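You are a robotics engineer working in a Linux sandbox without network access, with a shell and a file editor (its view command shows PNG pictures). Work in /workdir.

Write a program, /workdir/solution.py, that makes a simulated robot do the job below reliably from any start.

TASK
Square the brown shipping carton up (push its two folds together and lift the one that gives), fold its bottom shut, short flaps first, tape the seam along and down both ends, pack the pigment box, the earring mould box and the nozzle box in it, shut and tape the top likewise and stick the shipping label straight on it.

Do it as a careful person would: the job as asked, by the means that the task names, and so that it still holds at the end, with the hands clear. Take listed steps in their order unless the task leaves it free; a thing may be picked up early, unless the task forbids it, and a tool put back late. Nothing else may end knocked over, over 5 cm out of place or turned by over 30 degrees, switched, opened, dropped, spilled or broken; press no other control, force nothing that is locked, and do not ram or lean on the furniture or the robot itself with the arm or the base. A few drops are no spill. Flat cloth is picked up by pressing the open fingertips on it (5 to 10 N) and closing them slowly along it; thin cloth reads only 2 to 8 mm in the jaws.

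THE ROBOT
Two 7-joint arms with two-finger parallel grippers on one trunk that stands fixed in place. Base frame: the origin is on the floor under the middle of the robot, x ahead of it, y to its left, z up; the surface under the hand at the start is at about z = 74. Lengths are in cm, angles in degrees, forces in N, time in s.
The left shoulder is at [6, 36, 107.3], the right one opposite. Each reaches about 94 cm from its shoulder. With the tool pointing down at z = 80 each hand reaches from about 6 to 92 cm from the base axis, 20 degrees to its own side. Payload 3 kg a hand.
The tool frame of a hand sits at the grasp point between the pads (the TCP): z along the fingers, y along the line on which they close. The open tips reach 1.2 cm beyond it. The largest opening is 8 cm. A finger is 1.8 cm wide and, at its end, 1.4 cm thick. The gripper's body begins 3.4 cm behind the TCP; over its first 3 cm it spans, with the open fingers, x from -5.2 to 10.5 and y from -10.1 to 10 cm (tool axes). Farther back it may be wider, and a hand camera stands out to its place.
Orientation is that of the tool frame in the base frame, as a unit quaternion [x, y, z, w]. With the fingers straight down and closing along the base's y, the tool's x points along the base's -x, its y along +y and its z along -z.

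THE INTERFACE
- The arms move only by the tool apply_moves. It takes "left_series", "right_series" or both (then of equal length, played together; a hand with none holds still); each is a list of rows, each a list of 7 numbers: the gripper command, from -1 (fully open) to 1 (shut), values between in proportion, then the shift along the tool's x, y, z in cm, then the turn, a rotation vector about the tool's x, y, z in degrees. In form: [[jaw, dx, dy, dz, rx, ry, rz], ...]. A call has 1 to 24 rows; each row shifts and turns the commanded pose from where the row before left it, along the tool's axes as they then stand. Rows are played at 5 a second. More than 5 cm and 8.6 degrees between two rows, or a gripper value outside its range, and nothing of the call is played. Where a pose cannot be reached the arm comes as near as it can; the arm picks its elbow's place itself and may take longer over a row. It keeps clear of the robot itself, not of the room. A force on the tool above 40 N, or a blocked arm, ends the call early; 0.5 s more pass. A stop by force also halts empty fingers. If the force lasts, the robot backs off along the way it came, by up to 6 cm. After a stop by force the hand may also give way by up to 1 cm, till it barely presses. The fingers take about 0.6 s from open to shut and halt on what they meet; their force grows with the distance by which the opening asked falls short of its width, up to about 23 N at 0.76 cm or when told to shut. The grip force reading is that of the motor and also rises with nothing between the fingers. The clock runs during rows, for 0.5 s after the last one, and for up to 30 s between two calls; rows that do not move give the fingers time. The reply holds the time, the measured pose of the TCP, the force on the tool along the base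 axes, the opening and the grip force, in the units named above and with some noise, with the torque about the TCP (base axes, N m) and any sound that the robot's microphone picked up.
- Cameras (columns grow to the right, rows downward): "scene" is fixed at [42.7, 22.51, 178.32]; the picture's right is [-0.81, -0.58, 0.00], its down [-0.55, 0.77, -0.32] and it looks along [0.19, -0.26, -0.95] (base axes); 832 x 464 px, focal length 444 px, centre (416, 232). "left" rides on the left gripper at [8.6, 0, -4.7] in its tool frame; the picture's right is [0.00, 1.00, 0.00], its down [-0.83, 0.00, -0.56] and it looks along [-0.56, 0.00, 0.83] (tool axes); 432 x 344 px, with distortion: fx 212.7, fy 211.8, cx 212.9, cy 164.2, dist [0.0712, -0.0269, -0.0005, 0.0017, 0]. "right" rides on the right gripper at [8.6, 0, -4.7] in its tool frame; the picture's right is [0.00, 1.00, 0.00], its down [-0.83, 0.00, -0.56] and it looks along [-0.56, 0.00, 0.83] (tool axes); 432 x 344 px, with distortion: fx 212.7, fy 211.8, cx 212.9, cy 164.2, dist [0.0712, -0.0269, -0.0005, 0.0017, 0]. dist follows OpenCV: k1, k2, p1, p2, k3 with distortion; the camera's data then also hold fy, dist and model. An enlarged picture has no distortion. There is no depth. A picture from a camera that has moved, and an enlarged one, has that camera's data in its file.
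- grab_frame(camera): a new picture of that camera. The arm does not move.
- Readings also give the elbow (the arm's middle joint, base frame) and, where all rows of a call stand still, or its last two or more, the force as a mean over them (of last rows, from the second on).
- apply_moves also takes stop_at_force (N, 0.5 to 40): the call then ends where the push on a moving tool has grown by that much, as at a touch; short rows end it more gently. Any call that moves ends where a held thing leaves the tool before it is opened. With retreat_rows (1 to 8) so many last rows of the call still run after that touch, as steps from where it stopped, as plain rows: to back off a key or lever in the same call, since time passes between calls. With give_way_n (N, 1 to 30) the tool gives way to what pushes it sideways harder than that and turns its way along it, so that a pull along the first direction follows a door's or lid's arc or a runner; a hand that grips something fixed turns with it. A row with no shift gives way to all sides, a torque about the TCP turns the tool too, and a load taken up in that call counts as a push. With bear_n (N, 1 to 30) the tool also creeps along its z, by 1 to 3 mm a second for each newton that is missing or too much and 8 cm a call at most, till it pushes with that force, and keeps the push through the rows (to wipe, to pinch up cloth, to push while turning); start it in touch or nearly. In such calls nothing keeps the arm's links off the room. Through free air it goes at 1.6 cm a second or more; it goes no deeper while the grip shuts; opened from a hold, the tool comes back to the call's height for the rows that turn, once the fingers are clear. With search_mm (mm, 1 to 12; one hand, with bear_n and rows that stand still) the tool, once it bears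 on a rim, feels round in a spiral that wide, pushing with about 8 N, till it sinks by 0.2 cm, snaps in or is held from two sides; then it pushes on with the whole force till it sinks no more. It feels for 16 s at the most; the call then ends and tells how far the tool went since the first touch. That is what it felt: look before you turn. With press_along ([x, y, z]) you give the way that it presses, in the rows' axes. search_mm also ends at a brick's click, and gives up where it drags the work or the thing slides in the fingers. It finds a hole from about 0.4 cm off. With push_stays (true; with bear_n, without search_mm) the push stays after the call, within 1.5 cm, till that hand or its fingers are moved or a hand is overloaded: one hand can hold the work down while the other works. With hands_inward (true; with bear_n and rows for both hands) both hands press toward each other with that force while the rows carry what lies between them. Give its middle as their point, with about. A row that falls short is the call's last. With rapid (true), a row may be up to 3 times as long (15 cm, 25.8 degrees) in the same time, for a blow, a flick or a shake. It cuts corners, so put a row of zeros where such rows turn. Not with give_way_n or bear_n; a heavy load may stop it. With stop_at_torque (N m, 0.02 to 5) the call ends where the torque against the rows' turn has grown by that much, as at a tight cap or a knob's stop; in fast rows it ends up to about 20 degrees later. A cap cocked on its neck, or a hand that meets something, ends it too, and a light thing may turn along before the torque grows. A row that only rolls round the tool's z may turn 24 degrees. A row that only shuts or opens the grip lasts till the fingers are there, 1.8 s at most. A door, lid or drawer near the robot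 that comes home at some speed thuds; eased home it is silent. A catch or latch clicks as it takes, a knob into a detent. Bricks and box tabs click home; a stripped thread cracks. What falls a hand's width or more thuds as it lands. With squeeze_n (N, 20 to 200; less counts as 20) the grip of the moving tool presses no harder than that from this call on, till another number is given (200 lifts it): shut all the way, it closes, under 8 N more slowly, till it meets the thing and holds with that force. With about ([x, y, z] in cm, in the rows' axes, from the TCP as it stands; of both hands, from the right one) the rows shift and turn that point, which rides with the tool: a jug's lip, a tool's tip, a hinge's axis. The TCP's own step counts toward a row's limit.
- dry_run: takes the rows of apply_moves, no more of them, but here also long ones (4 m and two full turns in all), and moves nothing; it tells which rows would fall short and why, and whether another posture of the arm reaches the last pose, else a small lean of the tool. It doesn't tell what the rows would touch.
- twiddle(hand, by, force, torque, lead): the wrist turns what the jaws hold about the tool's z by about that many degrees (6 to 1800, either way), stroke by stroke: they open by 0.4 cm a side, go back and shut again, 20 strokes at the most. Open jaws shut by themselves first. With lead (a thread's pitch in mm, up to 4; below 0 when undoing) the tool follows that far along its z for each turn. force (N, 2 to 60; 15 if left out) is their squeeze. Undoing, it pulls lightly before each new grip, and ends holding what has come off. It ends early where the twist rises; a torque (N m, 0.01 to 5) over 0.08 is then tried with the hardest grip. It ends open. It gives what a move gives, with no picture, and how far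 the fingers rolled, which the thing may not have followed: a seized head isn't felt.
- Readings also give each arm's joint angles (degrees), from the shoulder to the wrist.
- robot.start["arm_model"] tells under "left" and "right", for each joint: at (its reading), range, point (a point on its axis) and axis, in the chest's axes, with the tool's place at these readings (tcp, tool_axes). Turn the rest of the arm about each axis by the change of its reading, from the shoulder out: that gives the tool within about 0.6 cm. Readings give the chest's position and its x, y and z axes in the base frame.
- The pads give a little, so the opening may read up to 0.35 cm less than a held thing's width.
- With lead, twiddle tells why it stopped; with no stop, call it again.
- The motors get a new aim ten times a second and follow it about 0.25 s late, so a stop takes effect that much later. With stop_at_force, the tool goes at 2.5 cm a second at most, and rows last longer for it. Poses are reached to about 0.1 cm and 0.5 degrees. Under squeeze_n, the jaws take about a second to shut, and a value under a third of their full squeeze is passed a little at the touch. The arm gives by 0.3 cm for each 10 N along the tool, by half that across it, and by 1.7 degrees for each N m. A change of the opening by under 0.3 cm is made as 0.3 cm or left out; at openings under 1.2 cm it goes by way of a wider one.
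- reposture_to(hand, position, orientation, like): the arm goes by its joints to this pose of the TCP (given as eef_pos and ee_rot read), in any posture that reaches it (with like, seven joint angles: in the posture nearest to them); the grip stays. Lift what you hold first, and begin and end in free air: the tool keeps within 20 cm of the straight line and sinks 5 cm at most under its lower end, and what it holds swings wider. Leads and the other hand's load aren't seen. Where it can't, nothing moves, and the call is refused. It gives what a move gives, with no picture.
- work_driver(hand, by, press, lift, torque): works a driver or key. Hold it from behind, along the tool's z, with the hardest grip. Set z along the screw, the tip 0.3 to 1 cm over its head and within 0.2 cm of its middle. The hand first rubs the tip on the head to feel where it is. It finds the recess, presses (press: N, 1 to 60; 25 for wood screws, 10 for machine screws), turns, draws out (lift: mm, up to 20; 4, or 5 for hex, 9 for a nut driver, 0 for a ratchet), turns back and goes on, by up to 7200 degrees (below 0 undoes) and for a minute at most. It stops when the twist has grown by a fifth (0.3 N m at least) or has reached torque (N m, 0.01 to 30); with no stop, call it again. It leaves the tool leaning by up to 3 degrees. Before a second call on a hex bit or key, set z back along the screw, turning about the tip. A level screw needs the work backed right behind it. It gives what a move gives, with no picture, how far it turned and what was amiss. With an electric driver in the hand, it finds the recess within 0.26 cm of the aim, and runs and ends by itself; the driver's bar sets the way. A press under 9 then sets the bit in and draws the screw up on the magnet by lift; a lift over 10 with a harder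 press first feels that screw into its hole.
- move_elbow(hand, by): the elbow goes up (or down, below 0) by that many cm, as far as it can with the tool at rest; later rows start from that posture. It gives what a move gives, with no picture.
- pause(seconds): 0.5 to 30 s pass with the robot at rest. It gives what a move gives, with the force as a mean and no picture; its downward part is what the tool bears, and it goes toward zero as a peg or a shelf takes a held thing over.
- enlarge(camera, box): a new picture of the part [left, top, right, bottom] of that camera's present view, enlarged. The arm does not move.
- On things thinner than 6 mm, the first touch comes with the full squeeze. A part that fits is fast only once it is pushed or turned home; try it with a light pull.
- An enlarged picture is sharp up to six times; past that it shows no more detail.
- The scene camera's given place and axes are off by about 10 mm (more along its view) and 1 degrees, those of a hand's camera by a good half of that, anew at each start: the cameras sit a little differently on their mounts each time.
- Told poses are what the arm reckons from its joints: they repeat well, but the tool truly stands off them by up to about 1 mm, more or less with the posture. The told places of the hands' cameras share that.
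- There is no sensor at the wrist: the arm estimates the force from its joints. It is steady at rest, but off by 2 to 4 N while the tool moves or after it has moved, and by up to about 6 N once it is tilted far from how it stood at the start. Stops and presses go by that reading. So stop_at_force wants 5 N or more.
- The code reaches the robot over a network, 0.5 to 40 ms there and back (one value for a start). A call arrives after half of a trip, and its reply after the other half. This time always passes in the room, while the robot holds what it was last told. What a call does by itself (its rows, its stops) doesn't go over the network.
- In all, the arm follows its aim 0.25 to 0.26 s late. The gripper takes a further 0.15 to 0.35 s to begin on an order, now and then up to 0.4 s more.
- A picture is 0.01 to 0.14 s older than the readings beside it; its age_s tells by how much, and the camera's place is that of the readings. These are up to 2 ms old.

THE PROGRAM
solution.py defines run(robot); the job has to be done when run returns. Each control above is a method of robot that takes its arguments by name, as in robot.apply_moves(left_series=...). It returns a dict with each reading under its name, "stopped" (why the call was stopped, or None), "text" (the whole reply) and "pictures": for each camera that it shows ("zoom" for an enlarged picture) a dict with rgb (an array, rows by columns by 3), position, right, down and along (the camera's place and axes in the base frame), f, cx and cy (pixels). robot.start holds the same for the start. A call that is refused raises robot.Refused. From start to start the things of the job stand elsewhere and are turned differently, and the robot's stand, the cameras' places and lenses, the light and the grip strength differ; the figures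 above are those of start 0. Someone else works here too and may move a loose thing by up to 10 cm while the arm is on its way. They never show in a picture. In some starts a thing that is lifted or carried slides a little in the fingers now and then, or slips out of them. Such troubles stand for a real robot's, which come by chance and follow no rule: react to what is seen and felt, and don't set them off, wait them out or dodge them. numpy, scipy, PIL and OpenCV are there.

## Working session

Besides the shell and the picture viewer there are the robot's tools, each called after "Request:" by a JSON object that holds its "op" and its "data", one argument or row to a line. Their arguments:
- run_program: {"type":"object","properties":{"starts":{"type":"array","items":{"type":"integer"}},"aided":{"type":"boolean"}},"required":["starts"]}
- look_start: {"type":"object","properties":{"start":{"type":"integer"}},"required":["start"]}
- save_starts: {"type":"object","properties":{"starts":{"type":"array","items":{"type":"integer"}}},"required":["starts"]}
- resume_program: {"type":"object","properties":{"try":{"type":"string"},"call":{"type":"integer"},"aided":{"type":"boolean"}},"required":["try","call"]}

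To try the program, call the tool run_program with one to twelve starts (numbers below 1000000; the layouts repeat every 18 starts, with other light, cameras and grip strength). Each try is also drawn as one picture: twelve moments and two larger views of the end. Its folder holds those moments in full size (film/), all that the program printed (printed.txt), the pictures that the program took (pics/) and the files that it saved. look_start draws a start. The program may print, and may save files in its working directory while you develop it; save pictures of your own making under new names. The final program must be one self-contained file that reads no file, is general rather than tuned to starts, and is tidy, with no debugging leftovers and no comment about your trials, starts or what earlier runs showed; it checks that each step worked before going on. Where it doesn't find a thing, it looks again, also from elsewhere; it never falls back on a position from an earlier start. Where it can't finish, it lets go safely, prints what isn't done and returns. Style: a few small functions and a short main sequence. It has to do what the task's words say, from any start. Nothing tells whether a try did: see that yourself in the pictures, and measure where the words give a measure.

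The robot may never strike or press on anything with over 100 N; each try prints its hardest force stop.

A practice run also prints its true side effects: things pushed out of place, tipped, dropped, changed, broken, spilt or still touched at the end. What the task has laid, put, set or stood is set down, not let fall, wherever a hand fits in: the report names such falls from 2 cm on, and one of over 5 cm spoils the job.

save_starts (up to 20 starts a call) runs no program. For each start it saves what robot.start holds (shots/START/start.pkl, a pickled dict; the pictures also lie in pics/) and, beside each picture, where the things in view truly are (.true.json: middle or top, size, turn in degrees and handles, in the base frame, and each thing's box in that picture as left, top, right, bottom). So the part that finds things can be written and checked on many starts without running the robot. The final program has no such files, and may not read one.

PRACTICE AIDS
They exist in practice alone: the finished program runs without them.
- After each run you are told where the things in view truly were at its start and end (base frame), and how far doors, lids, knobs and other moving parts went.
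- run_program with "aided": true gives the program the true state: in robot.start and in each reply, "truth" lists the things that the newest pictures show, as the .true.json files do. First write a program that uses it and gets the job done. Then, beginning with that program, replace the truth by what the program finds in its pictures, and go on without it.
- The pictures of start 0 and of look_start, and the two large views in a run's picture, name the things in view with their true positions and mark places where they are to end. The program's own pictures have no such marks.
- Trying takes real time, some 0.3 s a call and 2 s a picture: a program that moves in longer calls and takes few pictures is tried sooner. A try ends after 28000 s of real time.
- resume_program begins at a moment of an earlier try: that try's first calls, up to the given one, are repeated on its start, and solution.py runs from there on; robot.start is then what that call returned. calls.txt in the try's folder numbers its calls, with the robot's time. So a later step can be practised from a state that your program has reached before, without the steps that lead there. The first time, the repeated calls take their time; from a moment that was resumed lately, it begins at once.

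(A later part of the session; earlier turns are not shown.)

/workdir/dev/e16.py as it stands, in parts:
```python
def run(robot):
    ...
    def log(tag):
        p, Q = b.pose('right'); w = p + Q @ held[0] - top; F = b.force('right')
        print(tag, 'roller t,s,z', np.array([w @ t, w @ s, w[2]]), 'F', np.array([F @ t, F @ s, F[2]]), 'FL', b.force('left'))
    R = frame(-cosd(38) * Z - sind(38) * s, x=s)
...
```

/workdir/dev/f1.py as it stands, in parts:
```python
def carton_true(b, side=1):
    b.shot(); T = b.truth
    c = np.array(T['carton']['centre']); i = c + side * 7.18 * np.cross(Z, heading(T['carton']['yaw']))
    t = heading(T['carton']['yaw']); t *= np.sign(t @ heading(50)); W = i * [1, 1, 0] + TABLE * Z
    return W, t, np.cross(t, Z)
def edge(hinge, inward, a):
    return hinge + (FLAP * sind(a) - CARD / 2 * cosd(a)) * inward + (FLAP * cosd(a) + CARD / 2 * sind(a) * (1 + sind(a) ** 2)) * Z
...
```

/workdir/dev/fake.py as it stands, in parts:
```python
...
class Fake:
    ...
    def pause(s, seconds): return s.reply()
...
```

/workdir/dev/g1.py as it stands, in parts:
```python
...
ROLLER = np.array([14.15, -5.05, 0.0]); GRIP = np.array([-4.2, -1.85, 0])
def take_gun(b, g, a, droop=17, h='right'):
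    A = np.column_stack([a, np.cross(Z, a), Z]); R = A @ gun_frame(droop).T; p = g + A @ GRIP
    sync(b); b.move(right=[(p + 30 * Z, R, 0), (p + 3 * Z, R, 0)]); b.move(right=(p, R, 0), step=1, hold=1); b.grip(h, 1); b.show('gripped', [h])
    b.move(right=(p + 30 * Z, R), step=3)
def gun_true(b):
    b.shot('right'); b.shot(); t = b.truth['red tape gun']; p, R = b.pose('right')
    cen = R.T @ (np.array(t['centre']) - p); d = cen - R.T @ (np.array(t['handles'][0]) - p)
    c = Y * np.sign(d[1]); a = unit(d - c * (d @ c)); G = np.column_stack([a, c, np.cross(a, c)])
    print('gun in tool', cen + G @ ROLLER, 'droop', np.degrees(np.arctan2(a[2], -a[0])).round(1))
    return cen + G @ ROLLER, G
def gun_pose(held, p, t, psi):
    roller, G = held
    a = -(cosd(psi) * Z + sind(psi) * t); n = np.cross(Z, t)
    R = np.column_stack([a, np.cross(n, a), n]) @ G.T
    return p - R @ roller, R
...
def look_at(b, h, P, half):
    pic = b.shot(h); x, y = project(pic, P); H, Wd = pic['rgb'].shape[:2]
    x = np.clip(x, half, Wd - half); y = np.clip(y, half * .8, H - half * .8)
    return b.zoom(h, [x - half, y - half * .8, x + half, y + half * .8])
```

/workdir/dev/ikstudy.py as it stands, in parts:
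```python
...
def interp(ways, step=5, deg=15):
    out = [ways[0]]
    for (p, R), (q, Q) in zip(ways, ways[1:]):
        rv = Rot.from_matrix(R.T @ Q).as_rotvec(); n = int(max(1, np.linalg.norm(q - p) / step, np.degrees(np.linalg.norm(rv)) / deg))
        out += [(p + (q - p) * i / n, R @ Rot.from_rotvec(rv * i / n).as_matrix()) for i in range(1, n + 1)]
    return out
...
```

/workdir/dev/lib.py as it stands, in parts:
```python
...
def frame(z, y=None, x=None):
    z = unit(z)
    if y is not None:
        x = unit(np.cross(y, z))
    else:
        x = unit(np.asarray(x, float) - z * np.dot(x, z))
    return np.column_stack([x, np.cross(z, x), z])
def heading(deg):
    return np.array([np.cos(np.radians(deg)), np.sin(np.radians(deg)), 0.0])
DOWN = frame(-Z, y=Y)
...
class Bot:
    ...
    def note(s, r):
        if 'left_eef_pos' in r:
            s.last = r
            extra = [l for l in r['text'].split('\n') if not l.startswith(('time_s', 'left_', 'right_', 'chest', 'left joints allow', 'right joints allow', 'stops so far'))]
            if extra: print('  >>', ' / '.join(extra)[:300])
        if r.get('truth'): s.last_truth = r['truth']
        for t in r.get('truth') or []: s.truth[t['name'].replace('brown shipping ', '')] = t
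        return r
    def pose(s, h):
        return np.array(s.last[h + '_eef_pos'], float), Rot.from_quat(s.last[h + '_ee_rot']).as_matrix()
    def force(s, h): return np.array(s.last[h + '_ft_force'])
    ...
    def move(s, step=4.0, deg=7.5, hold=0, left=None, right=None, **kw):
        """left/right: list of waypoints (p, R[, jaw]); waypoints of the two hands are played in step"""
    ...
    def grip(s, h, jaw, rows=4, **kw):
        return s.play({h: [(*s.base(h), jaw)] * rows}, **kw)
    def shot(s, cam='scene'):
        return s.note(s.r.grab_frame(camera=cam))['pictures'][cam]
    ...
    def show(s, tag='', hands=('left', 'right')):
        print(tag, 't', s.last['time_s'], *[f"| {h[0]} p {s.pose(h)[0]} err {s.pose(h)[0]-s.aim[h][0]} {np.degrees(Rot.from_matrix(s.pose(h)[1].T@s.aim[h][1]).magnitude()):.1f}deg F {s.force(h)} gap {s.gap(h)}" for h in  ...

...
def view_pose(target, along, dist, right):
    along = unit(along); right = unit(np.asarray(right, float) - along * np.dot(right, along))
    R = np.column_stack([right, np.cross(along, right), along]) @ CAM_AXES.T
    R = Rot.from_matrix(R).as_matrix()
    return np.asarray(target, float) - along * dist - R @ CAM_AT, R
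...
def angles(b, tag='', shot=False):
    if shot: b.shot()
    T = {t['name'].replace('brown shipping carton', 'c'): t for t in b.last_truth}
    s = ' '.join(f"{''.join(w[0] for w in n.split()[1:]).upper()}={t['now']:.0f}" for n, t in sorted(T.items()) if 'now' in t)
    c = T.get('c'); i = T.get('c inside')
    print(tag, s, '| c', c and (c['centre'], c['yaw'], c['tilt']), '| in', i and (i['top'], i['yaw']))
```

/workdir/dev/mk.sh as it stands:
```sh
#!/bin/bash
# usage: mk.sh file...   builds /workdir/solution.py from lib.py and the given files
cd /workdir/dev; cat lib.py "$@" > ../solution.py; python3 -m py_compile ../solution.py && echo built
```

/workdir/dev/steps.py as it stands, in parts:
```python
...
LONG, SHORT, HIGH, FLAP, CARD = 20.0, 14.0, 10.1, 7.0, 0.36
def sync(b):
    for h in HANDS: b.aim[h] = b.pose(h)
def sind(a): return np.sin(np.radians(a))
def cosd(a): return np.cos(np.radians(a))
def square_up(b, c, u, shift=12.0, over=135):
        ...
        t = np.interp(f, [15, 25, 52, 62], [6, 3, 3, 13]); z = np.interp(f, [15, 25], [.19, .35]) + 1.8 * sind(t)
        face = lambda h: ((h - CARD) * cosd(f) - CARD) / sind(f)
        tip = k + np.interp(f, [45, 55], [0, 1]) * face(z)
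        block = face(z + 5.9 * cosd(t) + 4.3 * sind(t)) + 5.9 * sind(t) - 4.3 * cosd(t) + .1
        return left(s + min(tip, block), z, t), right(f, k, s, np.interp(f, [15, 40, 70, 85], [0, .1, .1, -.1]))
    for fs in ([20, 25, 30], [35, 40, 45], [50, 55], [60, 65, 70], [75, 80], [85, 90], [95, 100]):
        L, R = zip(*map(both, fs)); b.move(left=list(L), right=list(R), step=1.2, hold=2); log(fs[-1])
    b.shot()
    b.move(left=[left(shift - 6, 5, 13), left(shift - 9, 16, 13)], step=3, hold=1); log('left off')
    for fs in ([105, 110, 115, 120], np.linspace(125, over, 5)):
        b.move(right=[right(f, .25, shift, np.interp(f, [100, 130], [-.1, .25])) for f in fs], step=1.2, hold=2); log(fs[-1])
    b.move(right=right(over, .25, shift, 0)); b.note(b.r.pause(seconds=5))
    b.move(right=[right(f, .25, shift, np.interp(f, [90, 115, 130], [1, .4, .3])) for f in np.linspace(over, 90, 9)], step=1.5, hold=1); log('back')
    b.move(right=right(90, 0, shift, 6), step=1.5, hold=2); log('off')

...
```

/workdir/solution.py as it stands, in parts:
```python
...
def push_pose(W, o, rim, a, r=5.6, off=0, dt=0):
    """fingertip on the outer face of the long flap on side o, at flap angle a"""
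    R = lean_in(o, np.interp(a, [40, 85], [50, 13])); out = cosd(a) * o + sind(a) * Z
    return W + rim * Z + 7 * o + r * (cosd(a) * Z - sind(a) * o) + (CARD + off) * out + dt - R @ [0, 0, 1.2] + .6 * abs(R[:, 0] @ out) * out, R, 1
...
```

Request:
{"op": "resume_program", "data": {
  "try": "051_start0",
  "call": 232,
  "aided": true
}}

```text
start 0: the program ran to its end; ended at 552 s after 62 calls; force stops 0; side effects: earring mould box was let fall 3 cm into its place; picture: runs/052_start0/film.png
truly, at the start (base frame, cm): brown shipping carton middle [59.3, -1.7, 74.2], turned -77.0 degrees; pigment box middle [82.2, -18.5, 75.7], turned 136.0 degrees; brown shipping carton inside top [55.0, -2.7, 81.3], turned -77.0 degrees; earring mould box middle [79.6, -34.5, 75.5], turned -104.0 degrees; nozzle box middle [77.2, 0.9, 75.4], turned -175.0 degrees; shipping label middle [67.2, 40.7, 81.5], turned -118.0 degrees; brown shipping carton back bottom flap middle [54.0, -17.3, 75.1], turned to 0.0 degrees (shut 90.0, open 0.0); brown shipping carton back wall middle [62.4, -15.4, 75.1], turned to 178.0 degrees (shut 90.0, open 0.0); brown shipping carton back top flap middle [70.8, -13.5, 75.1], turned to 0.0 degrees (shut 90.0, open 0.0); red tape gun middle [63.8, 21.2, 76.9], turned 4.0 degrees; brown shipping carton front bottom flap middle [50.9, -3.6, 74.2], turned to 0.0 degrees (shut 90.0, open 0.0); brown shipping carton left bottom flap middle [50.6, -0.6, 74.8], turned to 0.0 degrees (shut 90.0, open 0.0); brown shipping carton left wall middle [58.7, 1.2, 74.8], turned to 2.0 degrees (shut 90.0, open 0.0); brown shipping carton left top flap middle [66.7, 3.0, 74.8], turned to 0.0 degrees (shut 90.0, open 0.0); brown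 shipping carton front top flap middle [67.8, 0.2, 74.2], turned to 0.0 degrees (shut 90.0, open 0.0); label feeder middle [70.3, 39.0, 77.7], turned -118.0 degrees
truly, at the end (base frame, cm): brown shipping carton middle [60.7, 6.8, 79.2], turned 4.0 degrees; pigment box middle [86.8, -20.3, 75.7], turned 133.0 degrees; earring mould box middle [64.9, 0.7, 76.3], turned -174.0 degrees; nozzle box middle [58.0, -2.9, 77.6], turned 178.0 degrees; shipping label middle [67.2, 40.7, 81.5], turned -118.0 degrees; brown shipping carton front top flap middle [60.9, 4.6, 87.1], turned to 39.1 degrees (shut 90.0, open 0.0); brown shipping carton right top flap middle [67.9, 0.1, 84.2], turned to 84.7 degrees (shut 90.0, open 0.0); brown shipping carton left top flap middle [54.7, -0.8, 84.1], turned to 86.3 degrees (shut 90.0, open 0.0); brown shipping carton back top flap middle [62.1, -10.4, 86.4], turned to -54.4 degrees (shut 90.0, open 0.0); brown shipping carton back wall middle [61.9, -7.5, 79.2], turned to 90.8 degrees (shut 90.0, open 0.0); brown shipping carton right wall middle [71.5, 0.3, 79.2], turned to 89.2 degrees (shut 90.0, open 0.0); brown shipping carton left wall middle [51.1, -1.1, 79.2], turned to 89.2 degrees (shut 90.0, open 0.0); brown shipping carton front bottom flap middle [61.0, 3.2, 74.2], turned to 90.0 degrees (shut 90.0, open 0.0); brown shipping carton right bottom flap middle [67.9, 0.1, 74.5], turned to 89.7 degrees (shut 90.0, open 0.0); brown shipping carton back bottom flap middle [61.6, -4.0, 74.2], turned to 90.0 degrees (shut 90.0, open 0.0); brown shipping carton left bottom flap middle [54.7, -0.8, 74.5], turned to 89.7 degrees (shut 90.0, open 0.0)
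truly, parts that move: brown shipping carton back bottom flap turns from 90 (shut) to 0 (open) degrees: 0 at the start, 0 to 90.2 on the way, 90 at the end; brown shipping carton back wall turns from 90 (shut) to 0 (open) degrees: 178 at the start, 90.7 to 178 on the way, 90.8 at the end; brown shipping carton back top flap turns from 90 (shut) to 0 (open) degrees: 0 at the start, -96.3 to 0 on the way, -54.4 at the end; brown shipping carton front bottom flap turns from 90 (shut) to 0 (open) degrees: 0 at the start, 0 to 90.2 on the way, 90 at the end; brown shipping carton left bottom flap turns from 90 (shut) to 0 (open) degrees: 0 at the start, 0 to 89.9 on the way, 89.7 at the end; brown shipping carton left wall turns from 90 (shut) to 0 (open) degrees: 2 at the start, 2 to 89.3 on the way, 89.2 at the end; brown shipping carton left top flap turns from 90 (shut) to 0 (open) degrees: 0 at the start, 0 to 107.6 on the way, 86.3 at the end; brown shipping carton front top flap turns from 90 (shut) to 0 (open) degrees: 0 at the start, -97.1 to 81.2 on the way, 39.1 at the end
.0, 90) | in ([59.4, -11.3, 74.8], 14.0)
edge t 500.4 | r p [69.6  -8.94 92.25] err [-0.01 -0.11  0.3 ] 0.1deg F [ 0.4 -0.9  5.1] gap 0.0
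 BBF=90 BTF=-53 BW=91 FBF=90 FTF=-53 LBF=90 LTF=62 RBF=90 RTF=90 RW=89 | c ([57.7, -4.4, 79.2], 14.0, 90) | in ([59.4, -11.3, 74.8], 14.0)
crease t 506.2 | r p [ 64.86 -10.06  83.7 ] err [-0.11 -0.07  0.1 ] 0.3deg F [0.5 1.6 3.6] gap 0.0
 BBF=90 BTF=-53 BW=91 FBF=90 FTF=-53 LBF=90 LTF=65 RBF=90 RTF=107 RW=89 | c ([59.8, -3.8, 79.2], 14.0, 90) | in ([61.5, -10.7, 74.8], 14.0)
 BBF=90 BTF=-53 BW=91 FBF=90 FTF=-53 LBF=90 LTF=62 LW=89 RBF=90 RTF=62 | c ([59.8, -3.8, 79.2], 14.0, 90) | in ([61.5, -10.7, 74.8], 14.0)
held t 524.6 | l p [60.8   3.88 85.18] err [-0.14 -0.14  0.3 ] 0.2deg F [ 0.9  2.  -2. ] gap 0.0 | r p [ 62.28 -14.25  85.03] err [-0.09 -0.14  0.26] 0.6deg F [0.3 0.5 6.3] gap 7.96
 BBF=90 BTF=-59 BW=91 FBF=90 FTF=-54 LBF=90 LTF=96 LW=89 RBF=90 RTF=95 | c ([60.0, -4.8, 79.2], 13.0, 90) | in ([61.7, -11.7, 74.8], 13.0)
10 t 527.2 | l p [62.46 -2.82 90.98] err [-0.15 -0.15  0.28] 0.3deg F [ 1.9  0.8 -1.5] gap 0.0 | r p [ 62.26 -14.24  85.01] err [-0.11 -0.13  0.24] 0.6deg F [-0.2  0.6  6.1] gap 7.96
 BBF=90 BTF=-59 BW=91 FBF=90 FTF=3 LBF=90 LTF=96 LW=89 RBF=90 RTF=95 | c ([60.0, -4.8, 79.2], 14.0, 90) | in ([61.7, -11.7, 74.8], 14.0)
45 t 528.7 | l p [63.28 -6.15 89.72] err [-0.16 -0.15  0.36] 0.5deg F [0.1 2.7 2. ] gap 0.0 | r p [ 62.26 -14.24  85.01] err [-0.11 -0.13  0.24] 0.6deg F [-0.1  0.6  6. ] gap 7.96
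 BBF=90 BTF=-59 BW=91 FBF=90 FTF=36 LBF=90 LTF=96 LW=89 RBF=90 RTF=95 | c ([60.0, -4.8, 79.2], 14.0, 90) | in ([61.7, -11.7, 74.8], 14.0)
 BBF=90 BTF=-53 BW=91 FBF=90 FTF=36 LBF=90 LTF=86 LW=89 RBF=90 RTF=84 | c ([60.0, -4.8, 79.2], 13.0, 90) | in ([61.7, -11.8, 74.8], 13.0)
90 t 533.9 | l p [63.45 -6.78 86.42] err [-0.09 -0.4   0.86] 0.6deg F [ 0.2 -3.1  9.8] gap 0.0 | r p [ 61.98 -25.63  98.94] err [-0.15 -0.07  0.06] 0.3deg F [0.2 2.6 2.1] gap 0.0
 BBF=90 BTF=-53 BW=91 FBF=90 FTF=77 LBF=90 LTF=89 LW=89 RBF=90 RTF=89 | c ([60.1, -4.8, 79.2], 13.0, 90) | in ([61.7, -11.8, 74.8], 13.0)
both t 542.3 | l p [63.4  -6.54 85.87] err [-0.14 -0.16  0.31] 0.3deg F [ 0.   1.5 -0.5] gap 0.0 | r p [ 59.36 -15.22  85.66] err [-0.18 -0.07  0.1 ] 0.4deg F [ 0.5 -0.4  2.4] gap 0.0
 BBF=90 BTF=-89 BW=91 FBF=90 FTF=41 LBF=90 LTF=86 LW=89 RBF=90 RTF=85 | c ([60.7, 6.7, 79.6], 4.0, 92) | in ([61.2, -0.3, 75.0], 4.0)
 BBF=90 BTF=-54 BW=91 FBF=90 FTF=39 LBF=90 LTF=86 LW=89 RBF=90 RTF=85 | c ([60.7, 6.8, 79.2], 4.0, 90) | in None
```

```bash
cd /workdir; cat runs/052_start0/printed.txt | cut -c1-200 | head -28; ls runs/052_start0/pics | tr '\n' ' '; tail -14 runs/052_start0/calls.txt
```

```text
  >> taken
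[61.44 -9.67 74.  ] [-0.97 -0.24 -0.  ] [-0.24  0.97 -0.  ]
box t 423.4 | r p [ 82.4  -18.56  78.71] err [ 0.2  -0.06  0.71] 0.6deg F [-0.3  0.5 10.1] gap 0.0
9 t 430.3 | r p [ 59.29 -12.53  83.05] err [0.01 0.05 0.05] 0.3deg F [0.4 2.5 1.8] gap 0.0
 BBF=90 BTF=-65 BW=91 FBF=90 FTF=-54 LBF=90 LTF=-0 RBF=90 RTF=0 RW=89 | c ([59.7, -2.7, 79.3], 14.0, 90) | in ([61.4, -9.7, 74.8], 14.0)
7.2 t 431.6 | r p [ 59.36 -12.51  81.34] err [0.08 0.07 0.14] 0.3deg F [0.7 0.  5. ] gap 0.0
 BBF=90 BTF=-86 BW=91 FBF=90 FTF=-54 LBF=90 LTF=-0 RBF=90 RTF=0 RW=89 | c ([59.7, -2.7, 79.2], 14.0, 90) | in ([61.4, -9.7, 74.8], 14.0)
6.6 t 432.8 | r p [ 59.39 -12.56  81.05] err [0.11 0.02 0.45] 0.4deg F [-2.9 -1.2 12. ] gap 0.0
 BBF=90 BTF=-90 BW=91 FBF=90 FTF=-54 LBF=90 LTF=-0 RBF=90 RTF=0 RW=89 | c ([59.7, -2.7, 79.2], 14.0, 90) | in ([61.4, -9.7, 74.8], 14.0)
{'name': 'pigment box', 'centre': [86.8, -20.3, 75.7], 'size': [9.0, 4.5, 3.5], 'yaw': 133.0, 'tilt': 0, 'foot_top_z': [74.0, 77.5]}
box t 455.3 | l p [77.25  1.03 77.19] err [ 0.05  0.13 -0.16] 0.4deg F [-0.5 -0.5 -2.1] gap 3.87
9 t 462.8 | l p [ 59.7  -13.44  83.17] err [ 0.12 -0.06  0.17] 0.4deg F [0.  1.7 0.8] gap 3.87
 BBF=90 BTF=-65 BW=91 FBF=90 FTF=-53 LBF=90 LTF=-0 LW=89 RBF=90 RW=89 | c ([60.0, -3.5, 79.2], 14.0, 90) | in ([61.6, -10.5, 74.8], 14.0)
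7.8 t 464.1 | l p [ 59.65 -13.43  81.98] err [ 0.07 -0.05  0.18] 0.4deg F [-1.3 -0.3  1.1] gap 3.87
 BBF=90 BTF=-77 BW=91 FBF=90 FTF=-53 LBF=90 LTF=-0 LW=89 RBF=90 RW=89 | c ([60.0, -3.5, 79.2], 14.0, 90) | in ([61.6, -10.5, 74.8], 14.0)
{'name': 'nozzle box', 'centre': [59.0, -13.9, 77.6], 'size': [7.0, 4.0, 2.8], 'yaw': -174.0, 'tilt': 25, 'foot_top_z': [74.7, 80.5]}
edge t 478.0 | r p [ 51.55 -13.25  92.22] err [0.08 0.05 0.27] 0.2deg F [ 1.4 -0.1  7.3] gap 0.0
 BBF=90 BTF=-53 BW=91 FBF=90 FTF=-53 LBF=90 LTF=90 LW=89 RBF=90 RTF=0 | c ([59.9, -3.8, 79.2], 14.0, 90) | in ([61.6, -10.8, 74.8], 14.0)
crease t 483.9 | r p [ 56.09 -12.13  83.66] err [-0.02  0.02  0.06] 0.3deg F [1.1 1.1 2.3] gap 0.0
 BBF=90 BTF=-53 BW=91 FBF=90 FTF=-53 LBF=90 LTF=108 LW=89 RBF=90 RTF=0 | c ([57.8, -4.3, 79.2], 14.0, 90) | in ([59.5, -11.3, 74.8], 14.0)
 BBF=90 BTF=-53 BW=91 FBF=90 FTF=-53 LBF=90 LTF=62 LW=89 RTF=0 RW=89 | c ([57.7, -4.4, 79.2], 14.0, 90) | in ([59.4, -11.3, 74.8], 14.0)
edge t 500.4 | r p [69.6  -8.94 92.25] err [-0.01 -0.11  0.3 ] 0.1deg F [ 0.4 -0.9  5.1] gap 0.0
 BBF=90 BTF=-53 BW=91 FBF=90 FTF=-53 LBF=90 LTF=62 RBF=90 RTF=90 RW=89 | c ([57.7, -4.4, 79.2], 14.0, 90) | in ([59.4, -11.3, 74.8], 14.0)
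crease t 506.2 | r p [ 64.86 -10.06  83.7 ] err [-0.11 -0.07  0.1 ] 0.3deg F [0.5 1.6 3.6] gap 0.0
 BBF=90 BTF=-53 BW=91 FBF=90 FTF=-53 LBF=90 LTF=65 RBF=90 RTF=107 RW=89 | c ([59.8, -3.8, 79.2], 14.0, 90) | in ([61.5, -10.7, 74.8], 14.0)
 BBF=90 BTF=-53 BW=91 FBF=90 FTF=-53 LBF=90 LTF=62 LW=89 RBF=90 RTF=62 | c ([59.8, -3.8, 79.2], 14.0, 90) | in ([61.5, -10.7, 74.8], 14.0)
held t 524.6 | l p [60.8   3.88 85.18] err [-0.14 -0.14  0.3 ] 0.2deg F [ 0.9  2.  -2. ] gap 0.0 | r p [ 62.28 -14.25  85.03] err [-0.09 -0.14  0.26] 0.6deg F [0.3 0.5 6.3] gap 7.96
 BBF=90 BTF=-59 BW=91 FBF=90 FTF=-54 LBF=90 LTF=96 LW=89 RBF=90 RTF=95 | c ([60.0, -4.8, 79.2], 13.0, 90) | in ([61.7, -11.7, 74.8], 13.0)
286_scene.json 286_scene.png 287_scene.json 287_scene.png 289_scene.json 289_scene.png 301_right.json 301_right.png 304_scene.json 304_scene.png 316_left.json 316_left.png 318_scene.json 318_scene.png 325_scene.json 325_scene.png 327_scene.json 327_scene.png 334_scene.json 334_scene.png 336_scene.json 336_scene.png 339_scene.json 339_scene.png 342_scene.json 342_scene.png 345_scene.json 345_scene.png 350_scene.json 350_scene.png 281 522.1 s apply_moves
282 524.6 s apply_moves
283 524.6 s grab_frame
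284 527.2 s apply_moves
285 528.7 s apply_moves
286 528.7 s grab_frame
287 531.2 s apply_moves
288 533.9 s apply_moves
289 534.0 s grab_frame
290 535.3 s apply_moves
291 542.3 s apply_moves
292 548.8 s pause
293 551.7 s apply_moves
294 551.7 s grab_frame
```

View /workdir/runs/052_start0/film.png

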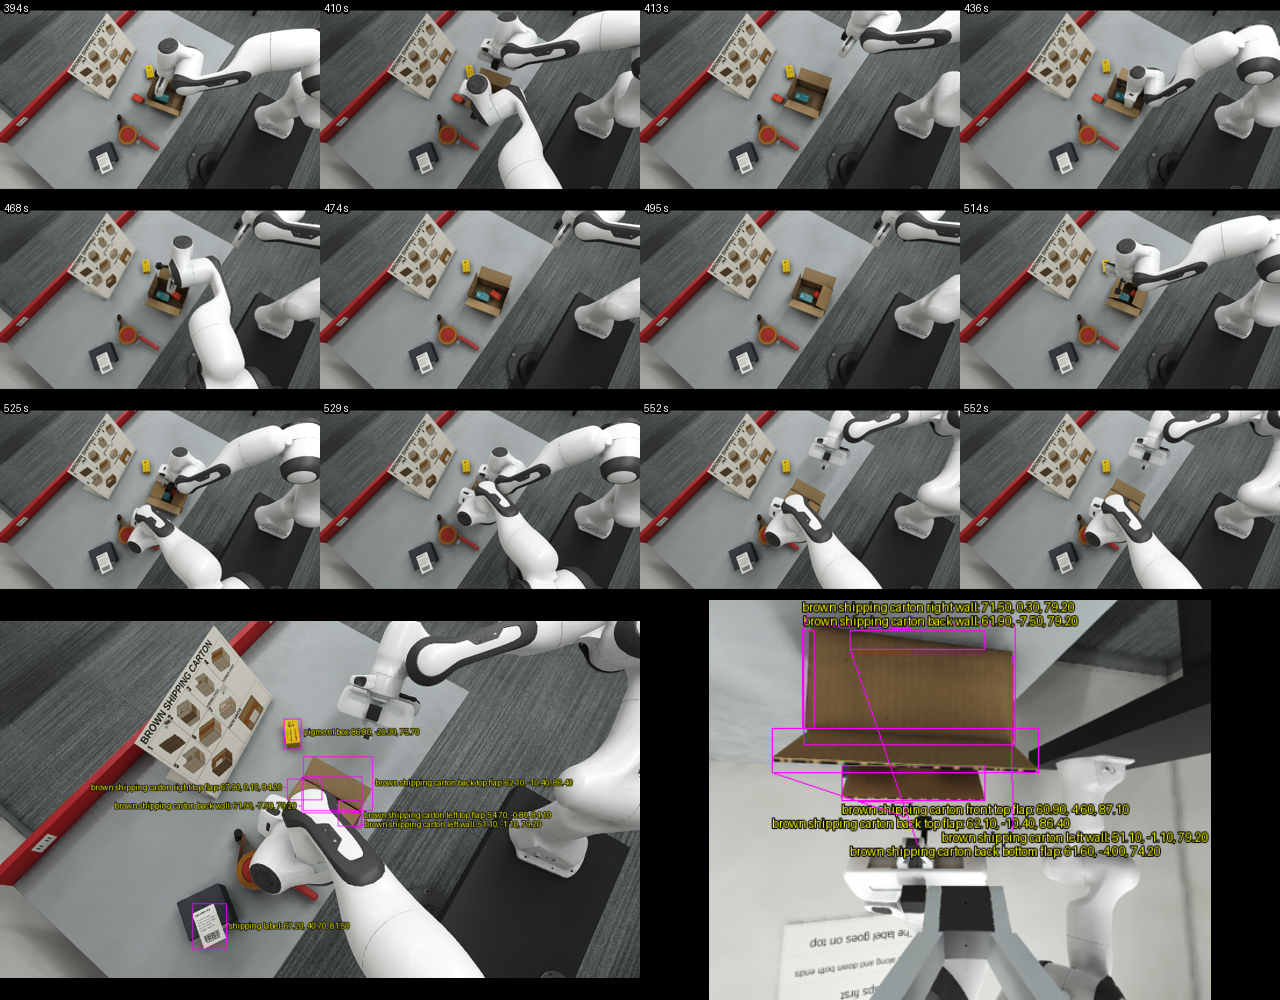

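```bash
cd /workdir
grep -n "" runs/052_start0/calls.txt | sed -n '256,264p' | cut -c1-80; cd dev; cat > c1.py <<'E'
def lean_in(o, deg): return frame(-Z * cosd(deg) - o * sind(deg), x=o)
def fold_short2(b, hinge, inward, R):
    def at(a, dz=0): return edge(hinge, inward, a) - .3 * inward + (dz + 1.2) * Z, R, 1
    sync(b); b.move(right=[at(0, 5), at(0, .8)]); b.move(right=at(0, -.1), step=.4, hold=1); b.show('edge', ['right'])
    b.move(right=[at(a, np.interp(a, [10, 60], [-.15, 0])) for a in [4, 8, 12, 16, 20, 24, 30, 36, 42, 50, 60, 70, 80, 90]] + [(hinge + 6.3 * inward - .6 * Z, R)], step=1.3, hold=1)
    b.show('crease', ['right']); b.note(b.r.pause(seconds=5)); angles(b)
    b.move(right=[at(90, .3), at(75, .5), at(60, 1), at(60, 10)], step=2); angles(b, shot=True)
def push_pose(W, o, rim, a, r=4.8, off=0, dt=0):
    """fingertip on the outer face of the long flap on side o, at flap angle a"""
    R = lean_in(o, np.interp(a, [50, 90], [50, 30])); out = cosd(a) * o + sind(a) * Z
    return W + rim * Z + 7 * o + r * (cosd(a) * Z - sind(a) * o) + (CARD + off) * out + dt - R @ [0, 0, 1.2] + .9 * abs(R[:, 0] @ out) * out, R, 1
def close_long(b, W, t, s, rim, a0):
    RR = lean_in(-s, 5)
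    def hold(h): return W + (rim + h) * Z - 3.0 * s - 1.2 * RR[:, 2], RR, -1
    L = lambda a, **k: push_pose(W, s, rim, a, dt=-3 * t, **k); Rr = lambda a, **k: push_pose(W, -s, rim, a, dt=3 * t, **k)
    def come(o, P): p = P(a0, off=1.5); return [(p[0] + 4 * o + 14 * Z, *p[1:]), (p[0] + 4 * o, *p[1:]), p]
    def over(P, As): return [P(a, off=np.interp(a, [60, 90], [-.2, -.9])) for a in As]
    sync(b)
    b.move(right=[hold(14), hold(8), hold(5)], left=come(s, L)); b.move(right=hold(-.8), step=.8, hold=2); b.show('held'); angles(b, shot=True)
    b.move(left=over(L, range(a0, 51, 10)), step=1.4, hold=1); b.show(50); angles(b, shot=True)
    b.move(right=[hold(12), come(-s, Rr)[0]]); angles(b)
    b.move(left=over(L, range(60, 91, 10)), step=1.3, hold=2); b.show(90); angles(b, shot=True)
    b.move(right=come(-s, Rr)[1:]); b.move(right=over(Rr, range(a0, 91, 10)), step=1.4, hold=2); b.show('both'); angles(b, shot=True)
    b.note(b.r.pause(seconds=8))
    b.move(left=[L(a, off=.5) for a in (80, 60, 40)] + [L(40, off=10)], right=[Rr(a, off=.5) for a in (80, 60, 40)] + [Rr(40, off=10)], step=2); angles(b, shot=True)
def tape_seam(b, W, t, s, high, held):
    top = W + high * Z
    def G(dt, dz, psi): return gun_pose(held, top + dt * t + dz * Z, t, psi)
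    def log(tag):
        p, Q = b.pose('right'); w = p + Q @ held[0] - top; F = b.force('right')
        print(tag, 'roller t,s,z', np.array([w @ t, w @ s, w[2]]), 'F', np.array([F @ t, F @ s, F[2]]), 'FL', b.force('left'))
    b.move(right=[G(-14, 10, 10), G(-13.5, -4.3, 10)], step=3, hold=2); log('before')
    R = frame(-Z, x=t); sync(b)
    def left(dt, ds, h, jaw=-.4): return top + dt * t + ds * s + h * Z - 1.2 * R[:, 2], R, jaw
    b.move(left=[left(7, 10, 14), left(7, 0, 12), left(7, 0, 7)]); b.move(left=left(7, 0, -1), step=.7, hold=2); b.show('pressed'); angles(b, shot=True)
    for d in (-12, -11.4, -11.1, -10.8): b.move(right=G(d, -4.3, 10), step=.5, hold=3); log(d)
    b.move(right=G(d, 0, 10), step=.5, hold=3); log('up')
    b.move(right=[G(-10.2 - .6 * cosd(a), .8 * sind(a) - .2, 10) for a in (30, 60, 90)] + [G(-7.5, .6, 10)], step=.5, hold=3); log('rim')
    Q = lean_in(s, 38)
    def side(ds, h): return top + ds * s + h * Z - Q @ [.9, 0, 1.2], Q, -.3
    b.move(left=[left(7, 0, 1)], step=1, hold=2); angles(b, 'left off', shot=True)
    b.move(left=[left(10, 8, 6), side(14, 6), side(5.8, 3)]); b.move(left=side(5.8, -.7), step=.7, hold=2); b.show('side', ['left'])
    b.move(right=[G(-3, .6, 10), G(3, .6, 15), G(9.5, .6, 25)], step=1, hold=3); log('top')
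    b.move(right=[G(10.2 + 1.0 * sind(a), .8 * cosd(a) - .2, 25 + a * .33) for a in (0, 30, 60, 90)], step=.5, deg=3, hold=3); log('rim')
    b.move(right=G(11.0, -8.2, 55), step=.7, hold=3); log('down')
    b.move(right=[G(11.0 + max(0, 41 - psi) * .04, -8.2, psi) for psi in (48, 42, 36, 30)], deg=2, hold=3); log('cut')
    b.move(right=[G(13.5, -8.2, 30), G(16, 3, 24)], step=1, hold=3); log('up')
    b.move(left=[side(6, 3), side(20, 15), ([45, 50, 110], DOWN)]); angles(b, shot=True)
def put_gun(b, held, g, a):
    A = np.column_stack([a, np.cross(Z, a), Z]); R = A @ held[1].T; p = g + A @ ROLLER - R @ held[0]
    b.move(right=[(b.aim['right'][0] + 10 * Z, None), (p + 30 * Z, R), (p + 2 * Z, R)], deg=6)
    b.move(right=(p, R), step=.5, hold=2); b.show('down', ['right']); b.grip('right', 0); b.move(right=[(p + 30 * Z, R), ([45, -50, 110], DOWN)])
E
cat > e20.py <<'E'
def run(robot):
    b = Bot(robot); T = b.truth
    W, t, s = carton_true(b, -1); t, s = -t, -s; print(W, t, s)
    for sg in (1, -1):
        fold_short2(b, W + 9.95 * Z + sg * 10 * t, -sg * t, frame(-Z, x=s)); b.move(right=([45, -45, 110], DOWN))
        W, _, _ = carton_true(b, -1)
    close_long(b, W, t, s, 10.3, -60)
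    b.move(left=([45, 50, 110], DOWN), right=([45, -45, 110], DOWN))
    W, t, s = carton_true(b, -1); t, s = -t, -s; angles(b)
    g, a = np.array(T['red tape gun']['centre']), heading(T['red tape gun']['yaw'])
    b.grip('right', 0, squeeze_n=200); take_gun(b, g, a); held = gun_true(b)
    b.move(right=gun_pose(held, W + 28 * Z - 5 * t, t, 15), deg=5, hold=2); held = gun_true(b)
    tape_seam(b, W, t, s, 10.75, held); put_gun(b, held, g, a); pic = b.shot(); look_at(b, 'scene', W + 10 * Z, 70)
E
./mk.sh steps.py f1.py g1.py p1.py c1.py e20.py
```

```text
256:256 462.8 s apply_moves
257:257 464.1 s apply_moves
258:258 465.9 s apply_moves
259:259 468.4 s apply_moves
260:260 468.4 s grab_frame
261:261 473.5 s apply_moves
262:262 473.5 s grab_frame
263:263 476.7 s apply_moves
264:264 478.0 s apply_moves
built
```

Request:
{"op": "resume_program", "data": {
  "try": "052_start0",
  "call": 262,
  "aided": true
}}

```text
start 0: the program crashed; ended at 550 s after 33 calls; force stops 0; side effects: earring mould box was let fall 3 cm into its place; picture: runs/053_start0/film.png
truly, at the start (base frame, cm): brown shipping carton middle [59.3, -1.7, 74.2], turned -77.0 degrees; pigment box middle [82.2, -18.5, 75.7], turned 136.0 degrees; brown shipping carton inside top [55.0, -2.7, 81.3], turned -77.0 degrees; earring mould box middle [79.6, -34.5, 75.5], turned -104.0 degrees; nozzle box middle [77.2, 0.9, 75.4], turned -175.0 degrees; shipping label middle [67.2, 40.7, 81.5], turned -118.0 degrees; brown shipping carton back bottom flap middle [54.0, -17.3, 75.1], turned to 0.0 degrees (shut 90.0, open 0.0); brown shipping carton back wall middle [62.4, -15.4, 75.1], turned to 178.0 degrees (shut 90.0, open 0.0); brown shipping carton back top flap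 middle [70.8, -13.5, 75.1], turned to 0.0 degrees (shut 90.0, open 0.0); red tape gun middle [63.8, 21.2, 76.9], turned 4.0 degrees; brown shipping carton front bottom flap middle [50.9, -3.6, 74.2], turned to 0.0 degrees (shut 90.0, open 0.0); brown shipping carton left bottom flap middle [50.6, -0.6, 74.8], turned to 0.0 degrees (shut 90.0, open 0.0); brown shipping carton left wall middle [58.7, 1.2, 74.8], turned to 2.0 degrees (shut 90.0, open 0.0); brown shipping carton left top flap middle [66.7, 3.0, 74.8], turned to 0.0 degrees (shut 90.0, open 0.0); brown shipping carton front top flap middle [67.8, 0.2, 74.2], turned to 0.0 degrees (shut 90.0, open 0.0); label feeder middle [70.3, 39.0, 77.7], turned -118.0 degrees
truly, at the end (base frame, cm): brown shipping carton middle [59.8, -3.8, 79.2], turned 13.0 degrees; pigment box middle [86.8, -20.3, 75.7], turned 133.0 degrees; brown shipping carton inside top [61.4, -10.8, 74.8], turned 13.0 degrees; earring mould box middle [64.8, -9.2, 76.3], turned -165.0 degrees; nozzle box middle [58.6, -13.8, 77.6], turned -175.0 degrees; shipping label middle [67.2, 40.7, 81.5], turned -118.0 degrees; brown shipping carton back top flap middle [62.6, -15.2, 86.6], turned to 49.7 degrees (shut 90.0, open 0.0); label feeder middle [70.3, 39.0, 77.7], turned -118.0 degrees; brown shipping carton left top flap middle [55.0, -12.3, 84.1], turned to 87.2 degrees (shut 90.0, open 0.0); brown shipping carton left wall middle [51.6, -13.1, 79.2], turned to 89.2 degrees (shut 90.0, open 0.0); brown shipping carton back wall middle [63.2, -17.8, 79.2], turned to 90.8 degrees (shut 90.0, open 0.0)
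truly, parts that move: brown shipping carton back bottom flap turns from 90 (shut) to 0 (open) degrees: 0 at the start, 0 to 90.2 on the way, 90 at the end; brown shipping carton back wall turns from 90 (shut) to 0 (open) degrees: 178 at the start, 90.7 to 178 on the way, 90.8 at the end; brown shipping carton back top flap turns from 90 (shut) to 0 (open) degrees: 0 at the start, -89.6 to 90.3 on the way, 49.7 at the end; brown shipping carton front bottom flap turns from 90 (shut) to 0 (open) degrees: 0 at the start, 0 to 90.2 on the way, 90 at the end; brown shipping carton left bottom flap turns from 90 (shut) to 0 (open) degrees: 0 at the start, 0 to 89.9 on the way, 89.7 at the end; brown shipping carton left wall turns from 90 (shut) to 0 (open) degrees: 2 at the start, 2 to 89.3 on the way, 89.2 at the end; brown shipping carton left top flap turns from 90 (shut) to 0 (open) degrees: 0 at the start, 0 to 111 on the way, 87.2 at the end; brown shipping carton front top flap turns from 90 (shut) to 0 (open) degrees: 0 at the start, -57.6 to 90.3 on the way, 49.7 at the end
 0.2 ] 0.2deg F [-0.3  2.2  5.9] gap 0.0
crease t 501.6 | r p [ 65.18 -10.16  83.28] err [ 0.15 -0.19 -0.07] 0.2deg F [0.  1.8 2.8] gap 0.0
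 BBF=90 BTF=-53 BW=91 FBF=90 FTF=-53 LBF=90 LTF=69 RBF=90 RTF=112 RW=89 | c ([59.7, -3.8, 79.2], 14.0, 90) | in ([61.5, -10.8, 74.8], 14.0)
 BBF=90 BTF=-53 BW=91 FBF=90 FTF=-53 LTF=65 LW=89 RBF=90 RTF=65 RW=89 | c ([59.7, -3.8, 79.2], 14.0, 90) | in ([61.5, -10.8, 74.8], 14.0)
held t 519.6 | l p [60.96  2.91 85.31] err [-0.13 -0.1   0.22] 0.4deg F [ 1.5  0.6 -1.3] gap 0.0 | r p [ 62.17 -13.89  84.69] err [-0.02 -0.11 -0.01] 0.7deg F [-0.9 -0.5  5.3] gap 7.97
 BBF=90 BTF=-53 BW=91 FBF=90 FTF=-53 LBF=90 LTF=98 LW=89 RTF=98 RW=89 | c ([59.7, -3.8, 79.2], 14.0, 90) | in ([61.5, -10.8, 74.8], 14.0)
50 t 523.0 | l p [63.11 -5.71 88.77] err [-0.16  0.02  0.37] 0.3deg F [0.3 5.2 0.6] gap 0.0 | r p [ 62.21 -13.98  84.65] err [ 0.02 -0.2  -0.05] 0.8deg F [ 0.9 -0.7  4.1] gap 7.96
 BBF=90 BTF=-53 BW=91 FBF=90 FTF=47 LBF=90 LTF=99 LW=89 RTF=98 RW=89 | c ([59.8, -3.9, 79.3], 14.0, 90) | in ([61.6, -10.8, 74.8], 14.0)
 BBF=90 BTF=-53 BW=91 FBF=90 FTF=44 LTF=87 LW=89 RBF=90 RTF=86 RW=89 | c ([59.9, -4.2, 79.2], 14.0, 90) | in ([61.6, -11.1, 74.8], 14.0)
90 t 527.5 | l p [63.56 -7.59 85.97] err [-0.11 -0.27  0.72] 0.5deg F [ 2.7 -2.   6.6] gap 0.0 | r p [ 62.74 -28.47  99.  ] err [-0.01 -0.05 -0.09] 0.4deg F [0.2 1.  3.5] gap 0.0
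 BBF=90 BTF=-53 BW=91 FBF=90 FTF=90 LTF=90 LW=89 RBF=90 RTF=90 RW=89 | c ([59.9, -4.1, 79.2], 14.0, 90) | in ([61.6, -11.1, 74.8], 14.0)
both t 534.5 | l p [63.49 -7.42 85.95] err [-0.18 -0.1   0.7 ] 0.3deg F [-2.   2.   6.1] gap 0.0 | r p [ 59.23 -14.51  85.93] err [ 0.03 -0.3   0.68] 0.5deg F [-2.5 -5.2 19.9] gap 0.0
 BBF=90 BTF=90 BW=91 FBF=90 FTF=90 LBF=90 LTF=90 LW=89 RTF=90 RW=89 | c ([59.9, -3.9, 79.2], 13.0, 90) | in ([61.4, -10.9, 74.8], 13.0)
 BBF=90 BTF=50 BW=91 FBF=90 FTF=50 LBF=90 LTF=87 LW=89 RTF=87 RW=89 | c ([59.8, -3.8, 79.2], 13.0, 90) | in ([61.4, -10.8, 74.8], 13.0)
 BTF=50 BW=91 LTF=87 LW=89 | c ([59.8, -3.8, 79.2], 13.0, 90) | in ([61.4, -10.8, 74.8], 13.0)
Traceback (most recent call last):
  File "solution.py", line 348, in run
    g, a = np.array(T['red tape gun']['centre']), heading(T['red tape gun']['yaw'])
                    ~^^^^^^^^^^^^^^^^
KeyError: 'red tape gun'
```

```bash
cd /workdir
tail -3 runs/053_start0/calls.txt; cd dev; cat > e20.py <<'E'
def run(robot):
    b = Bot(robot); T = b.truth
    W, t, s = carton_true(b, -1); t, s = -t, -s; angles(b)
    g, a = np.array([63.5, 21.0, 76.9]), heading(4)
    b.grip('right', 0, squeeze_n=200); take_gun(b, g, a); held = gun_true(b)
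    b.move(right=gun_pose(held, W + 28 * Z - 5 * t, t, 15), deg=5, hold=2); held = gun_true(b)
    tape_seam(b, W, t, s, 10.75, held); put_gun(b, held, g, a); pic = b.shot(); look_at(b, 'scene', W + 10 * Z, 70)
    L = np.array([67.2, 40.7, 81.5])
    b.move(left=(*view_pose(L, -Z + .5 * X, 25, -Y), -1), hold=2); look_at(b, 'left', L, 110); print(T['shipping label'], T['label feeder'])
E
./mk.sh steps.py f1.py g1.py p1.py c1.py e20.py
```

```text
293 545.7 s grab_frame
294 550.2 s apply_moves
295 550.2 s grab_frame
built
```

Request:
{"op": "resume_program", "data": {
  "try": "053_start0",
  "call": 295,
  "aided": true
}}

```text
start 0: the program ran to its end; ended at 653 s after 47 calls; force stops 0; side effects: none; picture: runs/054_start0/film.png
truly, at the start (base frame, cm): brown shipping carton middle [59.3, -1.7, 74.2], turned -77.0 degrees; pigment box middle [82.2, -18.5, 75.7], turned 136.0 degrees; brown shipping carton inside top [55.0, -2.7, 81.3], turned -77.0 degrees; earring mould box middle [79.6, -34.5, 75.5], turned -104.0 degrees; nozzle box middle [77.2, 0.9, 75.4], turned -175.0 degrees; shipping label middle [67.2, 40.7, 81.5], turned -118.0 degrees; brown shipping carton back bottom flap middle [54.0, -17.3, 75.1], turned to 0.0 degrees (shut 90.0, open 0.0); brown shipping carton back wall middle [62.4, -15.4, 75.1], turned to 178.0 degrees (shut 90.0, open 0.0); brown shipping carton back top flap middle [70.8, -13.5, 75.1], turned to 0.0 degrees (shut 90.0, open 0.0); red tape gun middle [63.8, 21.2, 76.9], turned 4.0 degrees; brown shipping carton front bottom flap middle [50.9, -3.6, 74.2], turned to 0.0 degrees (shut 90.0, open 0.0); brown shipping carton left bottom flap middle [50.6, -0.6, 74.8], turned to 0.0 degrees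 (shut 90.0, open 0.0); brown shipping carton left wall middle [58.7, 1.2, 74.8], turned to 2.0 degrees (shut 90.0, open 0.0); brown shipping carton left top flap middle [66.7, 3.0, 74.8], turned to 0.0 degrees (shut 90.0, open 0.0); brown shipping carton front top flap middle [67.8, 0.2, 74.2], turned to 0.0 degrees (shut 90.0, open 0.0); label feeder middle [70.3, 39.0, 77.7], turned -118.0 degrees
truly, at the end (base frame, cm): pigment box middle [86.8, -20.3, 75.7], turned 133.0 degrees; brown shipping carton inside top [31.3, -18.4, 11.9], turned 131.0 degrees; shipping label middle [67.2, 40.7, 81.5], turned -118.0 degrees; label feeder middle [70.3, 39.0, 77.7], turned -118.0 degrees; red tape gun middle [63.1, 21.9, 76.9], turned 17.0 degrees
truly, parts that move: brown shipping carton back bottom flap turns from 90 (shut) to 0 (open) degrees: 0 at the start, 0 to 90.2 on the way, 90 at the end; brown shipping carton back wall turns from 90 (shut) to 0 (open) degrees: 178 at the start, 90.7 to 178 on the way, 90.7 at the end; brown shipping carton back top flap turns from 90 (shut) to 0 (open) degrees: 0 at the start, -53.3 to 90.3 on the way, 42.3 at the end; brown shipping carton front bottom flap turns from 90 (shut) to 0 (open) degrees: 0 at the start, 0 to 90.2 on the way, 90 at the end; brown shipping carton left bottom flap turns from 90 (shut) to 0 (open) degrees: 0 at the start, 0 to 89.8 on the way, 89.7 at the end; brown shipping carton left wall turns from 90 (shut) to 0 (open) degrees: 2 at the start, 2 to 89.3 on the way, 89.2 at the end; brown shipping carton left top flap turns from 90 (shut) to 0 (open) degrees: 0 at the start, 0 to 111 on the way, 89.5 at the end; brown shipping carton front top flap turns from 90 (shut) to 0 (open) degrees: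 0 at the start, -53.3 to 90.3 on the way, 87.3 at the end
  >> taken
 BTF=50 BW=91 LTF=87 LW=89 | c ([59.8, -3.8, 79.2], 13.0, 90) | in ([61.4, -10.8, 74.8], 13.0)
gripped t 561.3 | r p [59.51 18.82 76.78] err [ 0.07 -0.04 -0.12] 0.2deg F [-0.1  2.6  0.3] gap 2.2
gun in tool [-17.53  -3.32   5.41] droop 17.5
gun in tool [-17.42  -3.28   5.43] droop 17.6
before roller t,s,z [-13.51  -0.09  -4.42] F [-0.85  0.11 -1.2 ] FL [-0.9 -0.2 -1.1]
  >> left hand out of reach, approached as far as the arm can: row 17 (row 17: the arm would meet the other arm; short by 1.0 cm and 0.0 degrees)
pressed t 581.1 | l p [ 54.16 -11.36  90.16] err [-0.43  1.01  5.21] 0.4deg F [0.2 0.9 1. ] gap 5.63 | r p [74.64 -7.67 98.86] err [0. 0. 0.] 0.0deg F [ 1.4  0.1 -1.1] gap 2.2
 BBF=90 BTF=50 BW=91 FTF=50 LTF=87 RBF=90 RTF=87 | c ([59.8, -3.9, 79.2], 13.0, 90) | in None
-12 roller t,s,z [-11.98  -0.06  -4.25] F [-2.02 -0.57 -1.3 ] FL [0.  1.1 1.3]
-11.4 roller t,s,z [-11.48   0.11  -4.29] F [-1.88  0.59 -0.6 ] FL [-0.1  1.1  1.2]
-11.1 roller t,s,z [-11.16   0.07  -4.27] F [-2.25  1.74 -0.3 ] FL [0.  1.  1.3]
-10.8 roller t,s,z [-10.82   0.06  -4.26] F [-1.17  1.06 -1.1 ] FL [0.  1.3 1.2]
up roller t,s,z [-10.72   0.03  -0.01] F [-0.43 -0.82 -1.8 ] FL [-0.1  1.   1.4]
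rim roller t,s,z [-7.5   0.1   0.63] F [-1.42 -0.94 -0.1 ] FL [-0.4  0.9  1.1]
left off BBF=90 BTF=50 FTF=49 LTF=87 RBF=90 RTF=87 | c ([56.9, -5.1, 79.2], 16.0, 90) | in None
side t 601.0 | l p [59.69 -4.1  90.78] err [-0.41  1.02  5.23] 0.2deg F [ 0.6 -0.7 -0.3] gap 5.24
top roller t,s,z [9.47 0.1  0.72] F [-2.1   0.64  1.3 ] FL [ 0.7  0.2 -1. ]
rim roller t,s,z [10.92  0.23  0.36] F [-3.16  2.14  6.5 ] FL [ 1.9 -1.3 -0.9]
down roller t,s,z [11.01  0.33 -7.52] F [ 3.35  2.83 21.9 ] FL [ 1.7  0.3 -2.6]
cut roller t,s,z [11.47  0.02 -8.13] F [ 0.5 -0.4  2.4] FL [ 0.8  0.9 -0.6]
  >> heard: thud, thud, thud, thud
up roller t,s,z [16.07 -0.02  3.08] F [ 0.01  0.82 -2.3 ] FL [ 1.9  0.3 -1.8]
  | c ([34.7, -15.4, 4.7], 131.0, 64) | in ([31.3, -18.4, 11.9], 131.0)
down t 638.1 | r p [59.49 19.07 77.06] err [-0.05  0.13  0.26] 1.2deg F [-0.9  1.5  2.9] gap 2.66
{'name': 'shipping label', 'centre': [67.2, 40.7, 81.5], 'size': [6.0, 9.5, 0.0], 'yaw': -118.0, 'tilt': 0, 'foot_top_z': [81.4, 81.6]} {'name': 'label feeder', 'centre': [70.3, 39.0, 77.7], 'size': [12.0, 11.8, 7.5], 'yaw': -118.0, 'tilt': 0, 'foot_top_z': [74.0, 81.5]}
```

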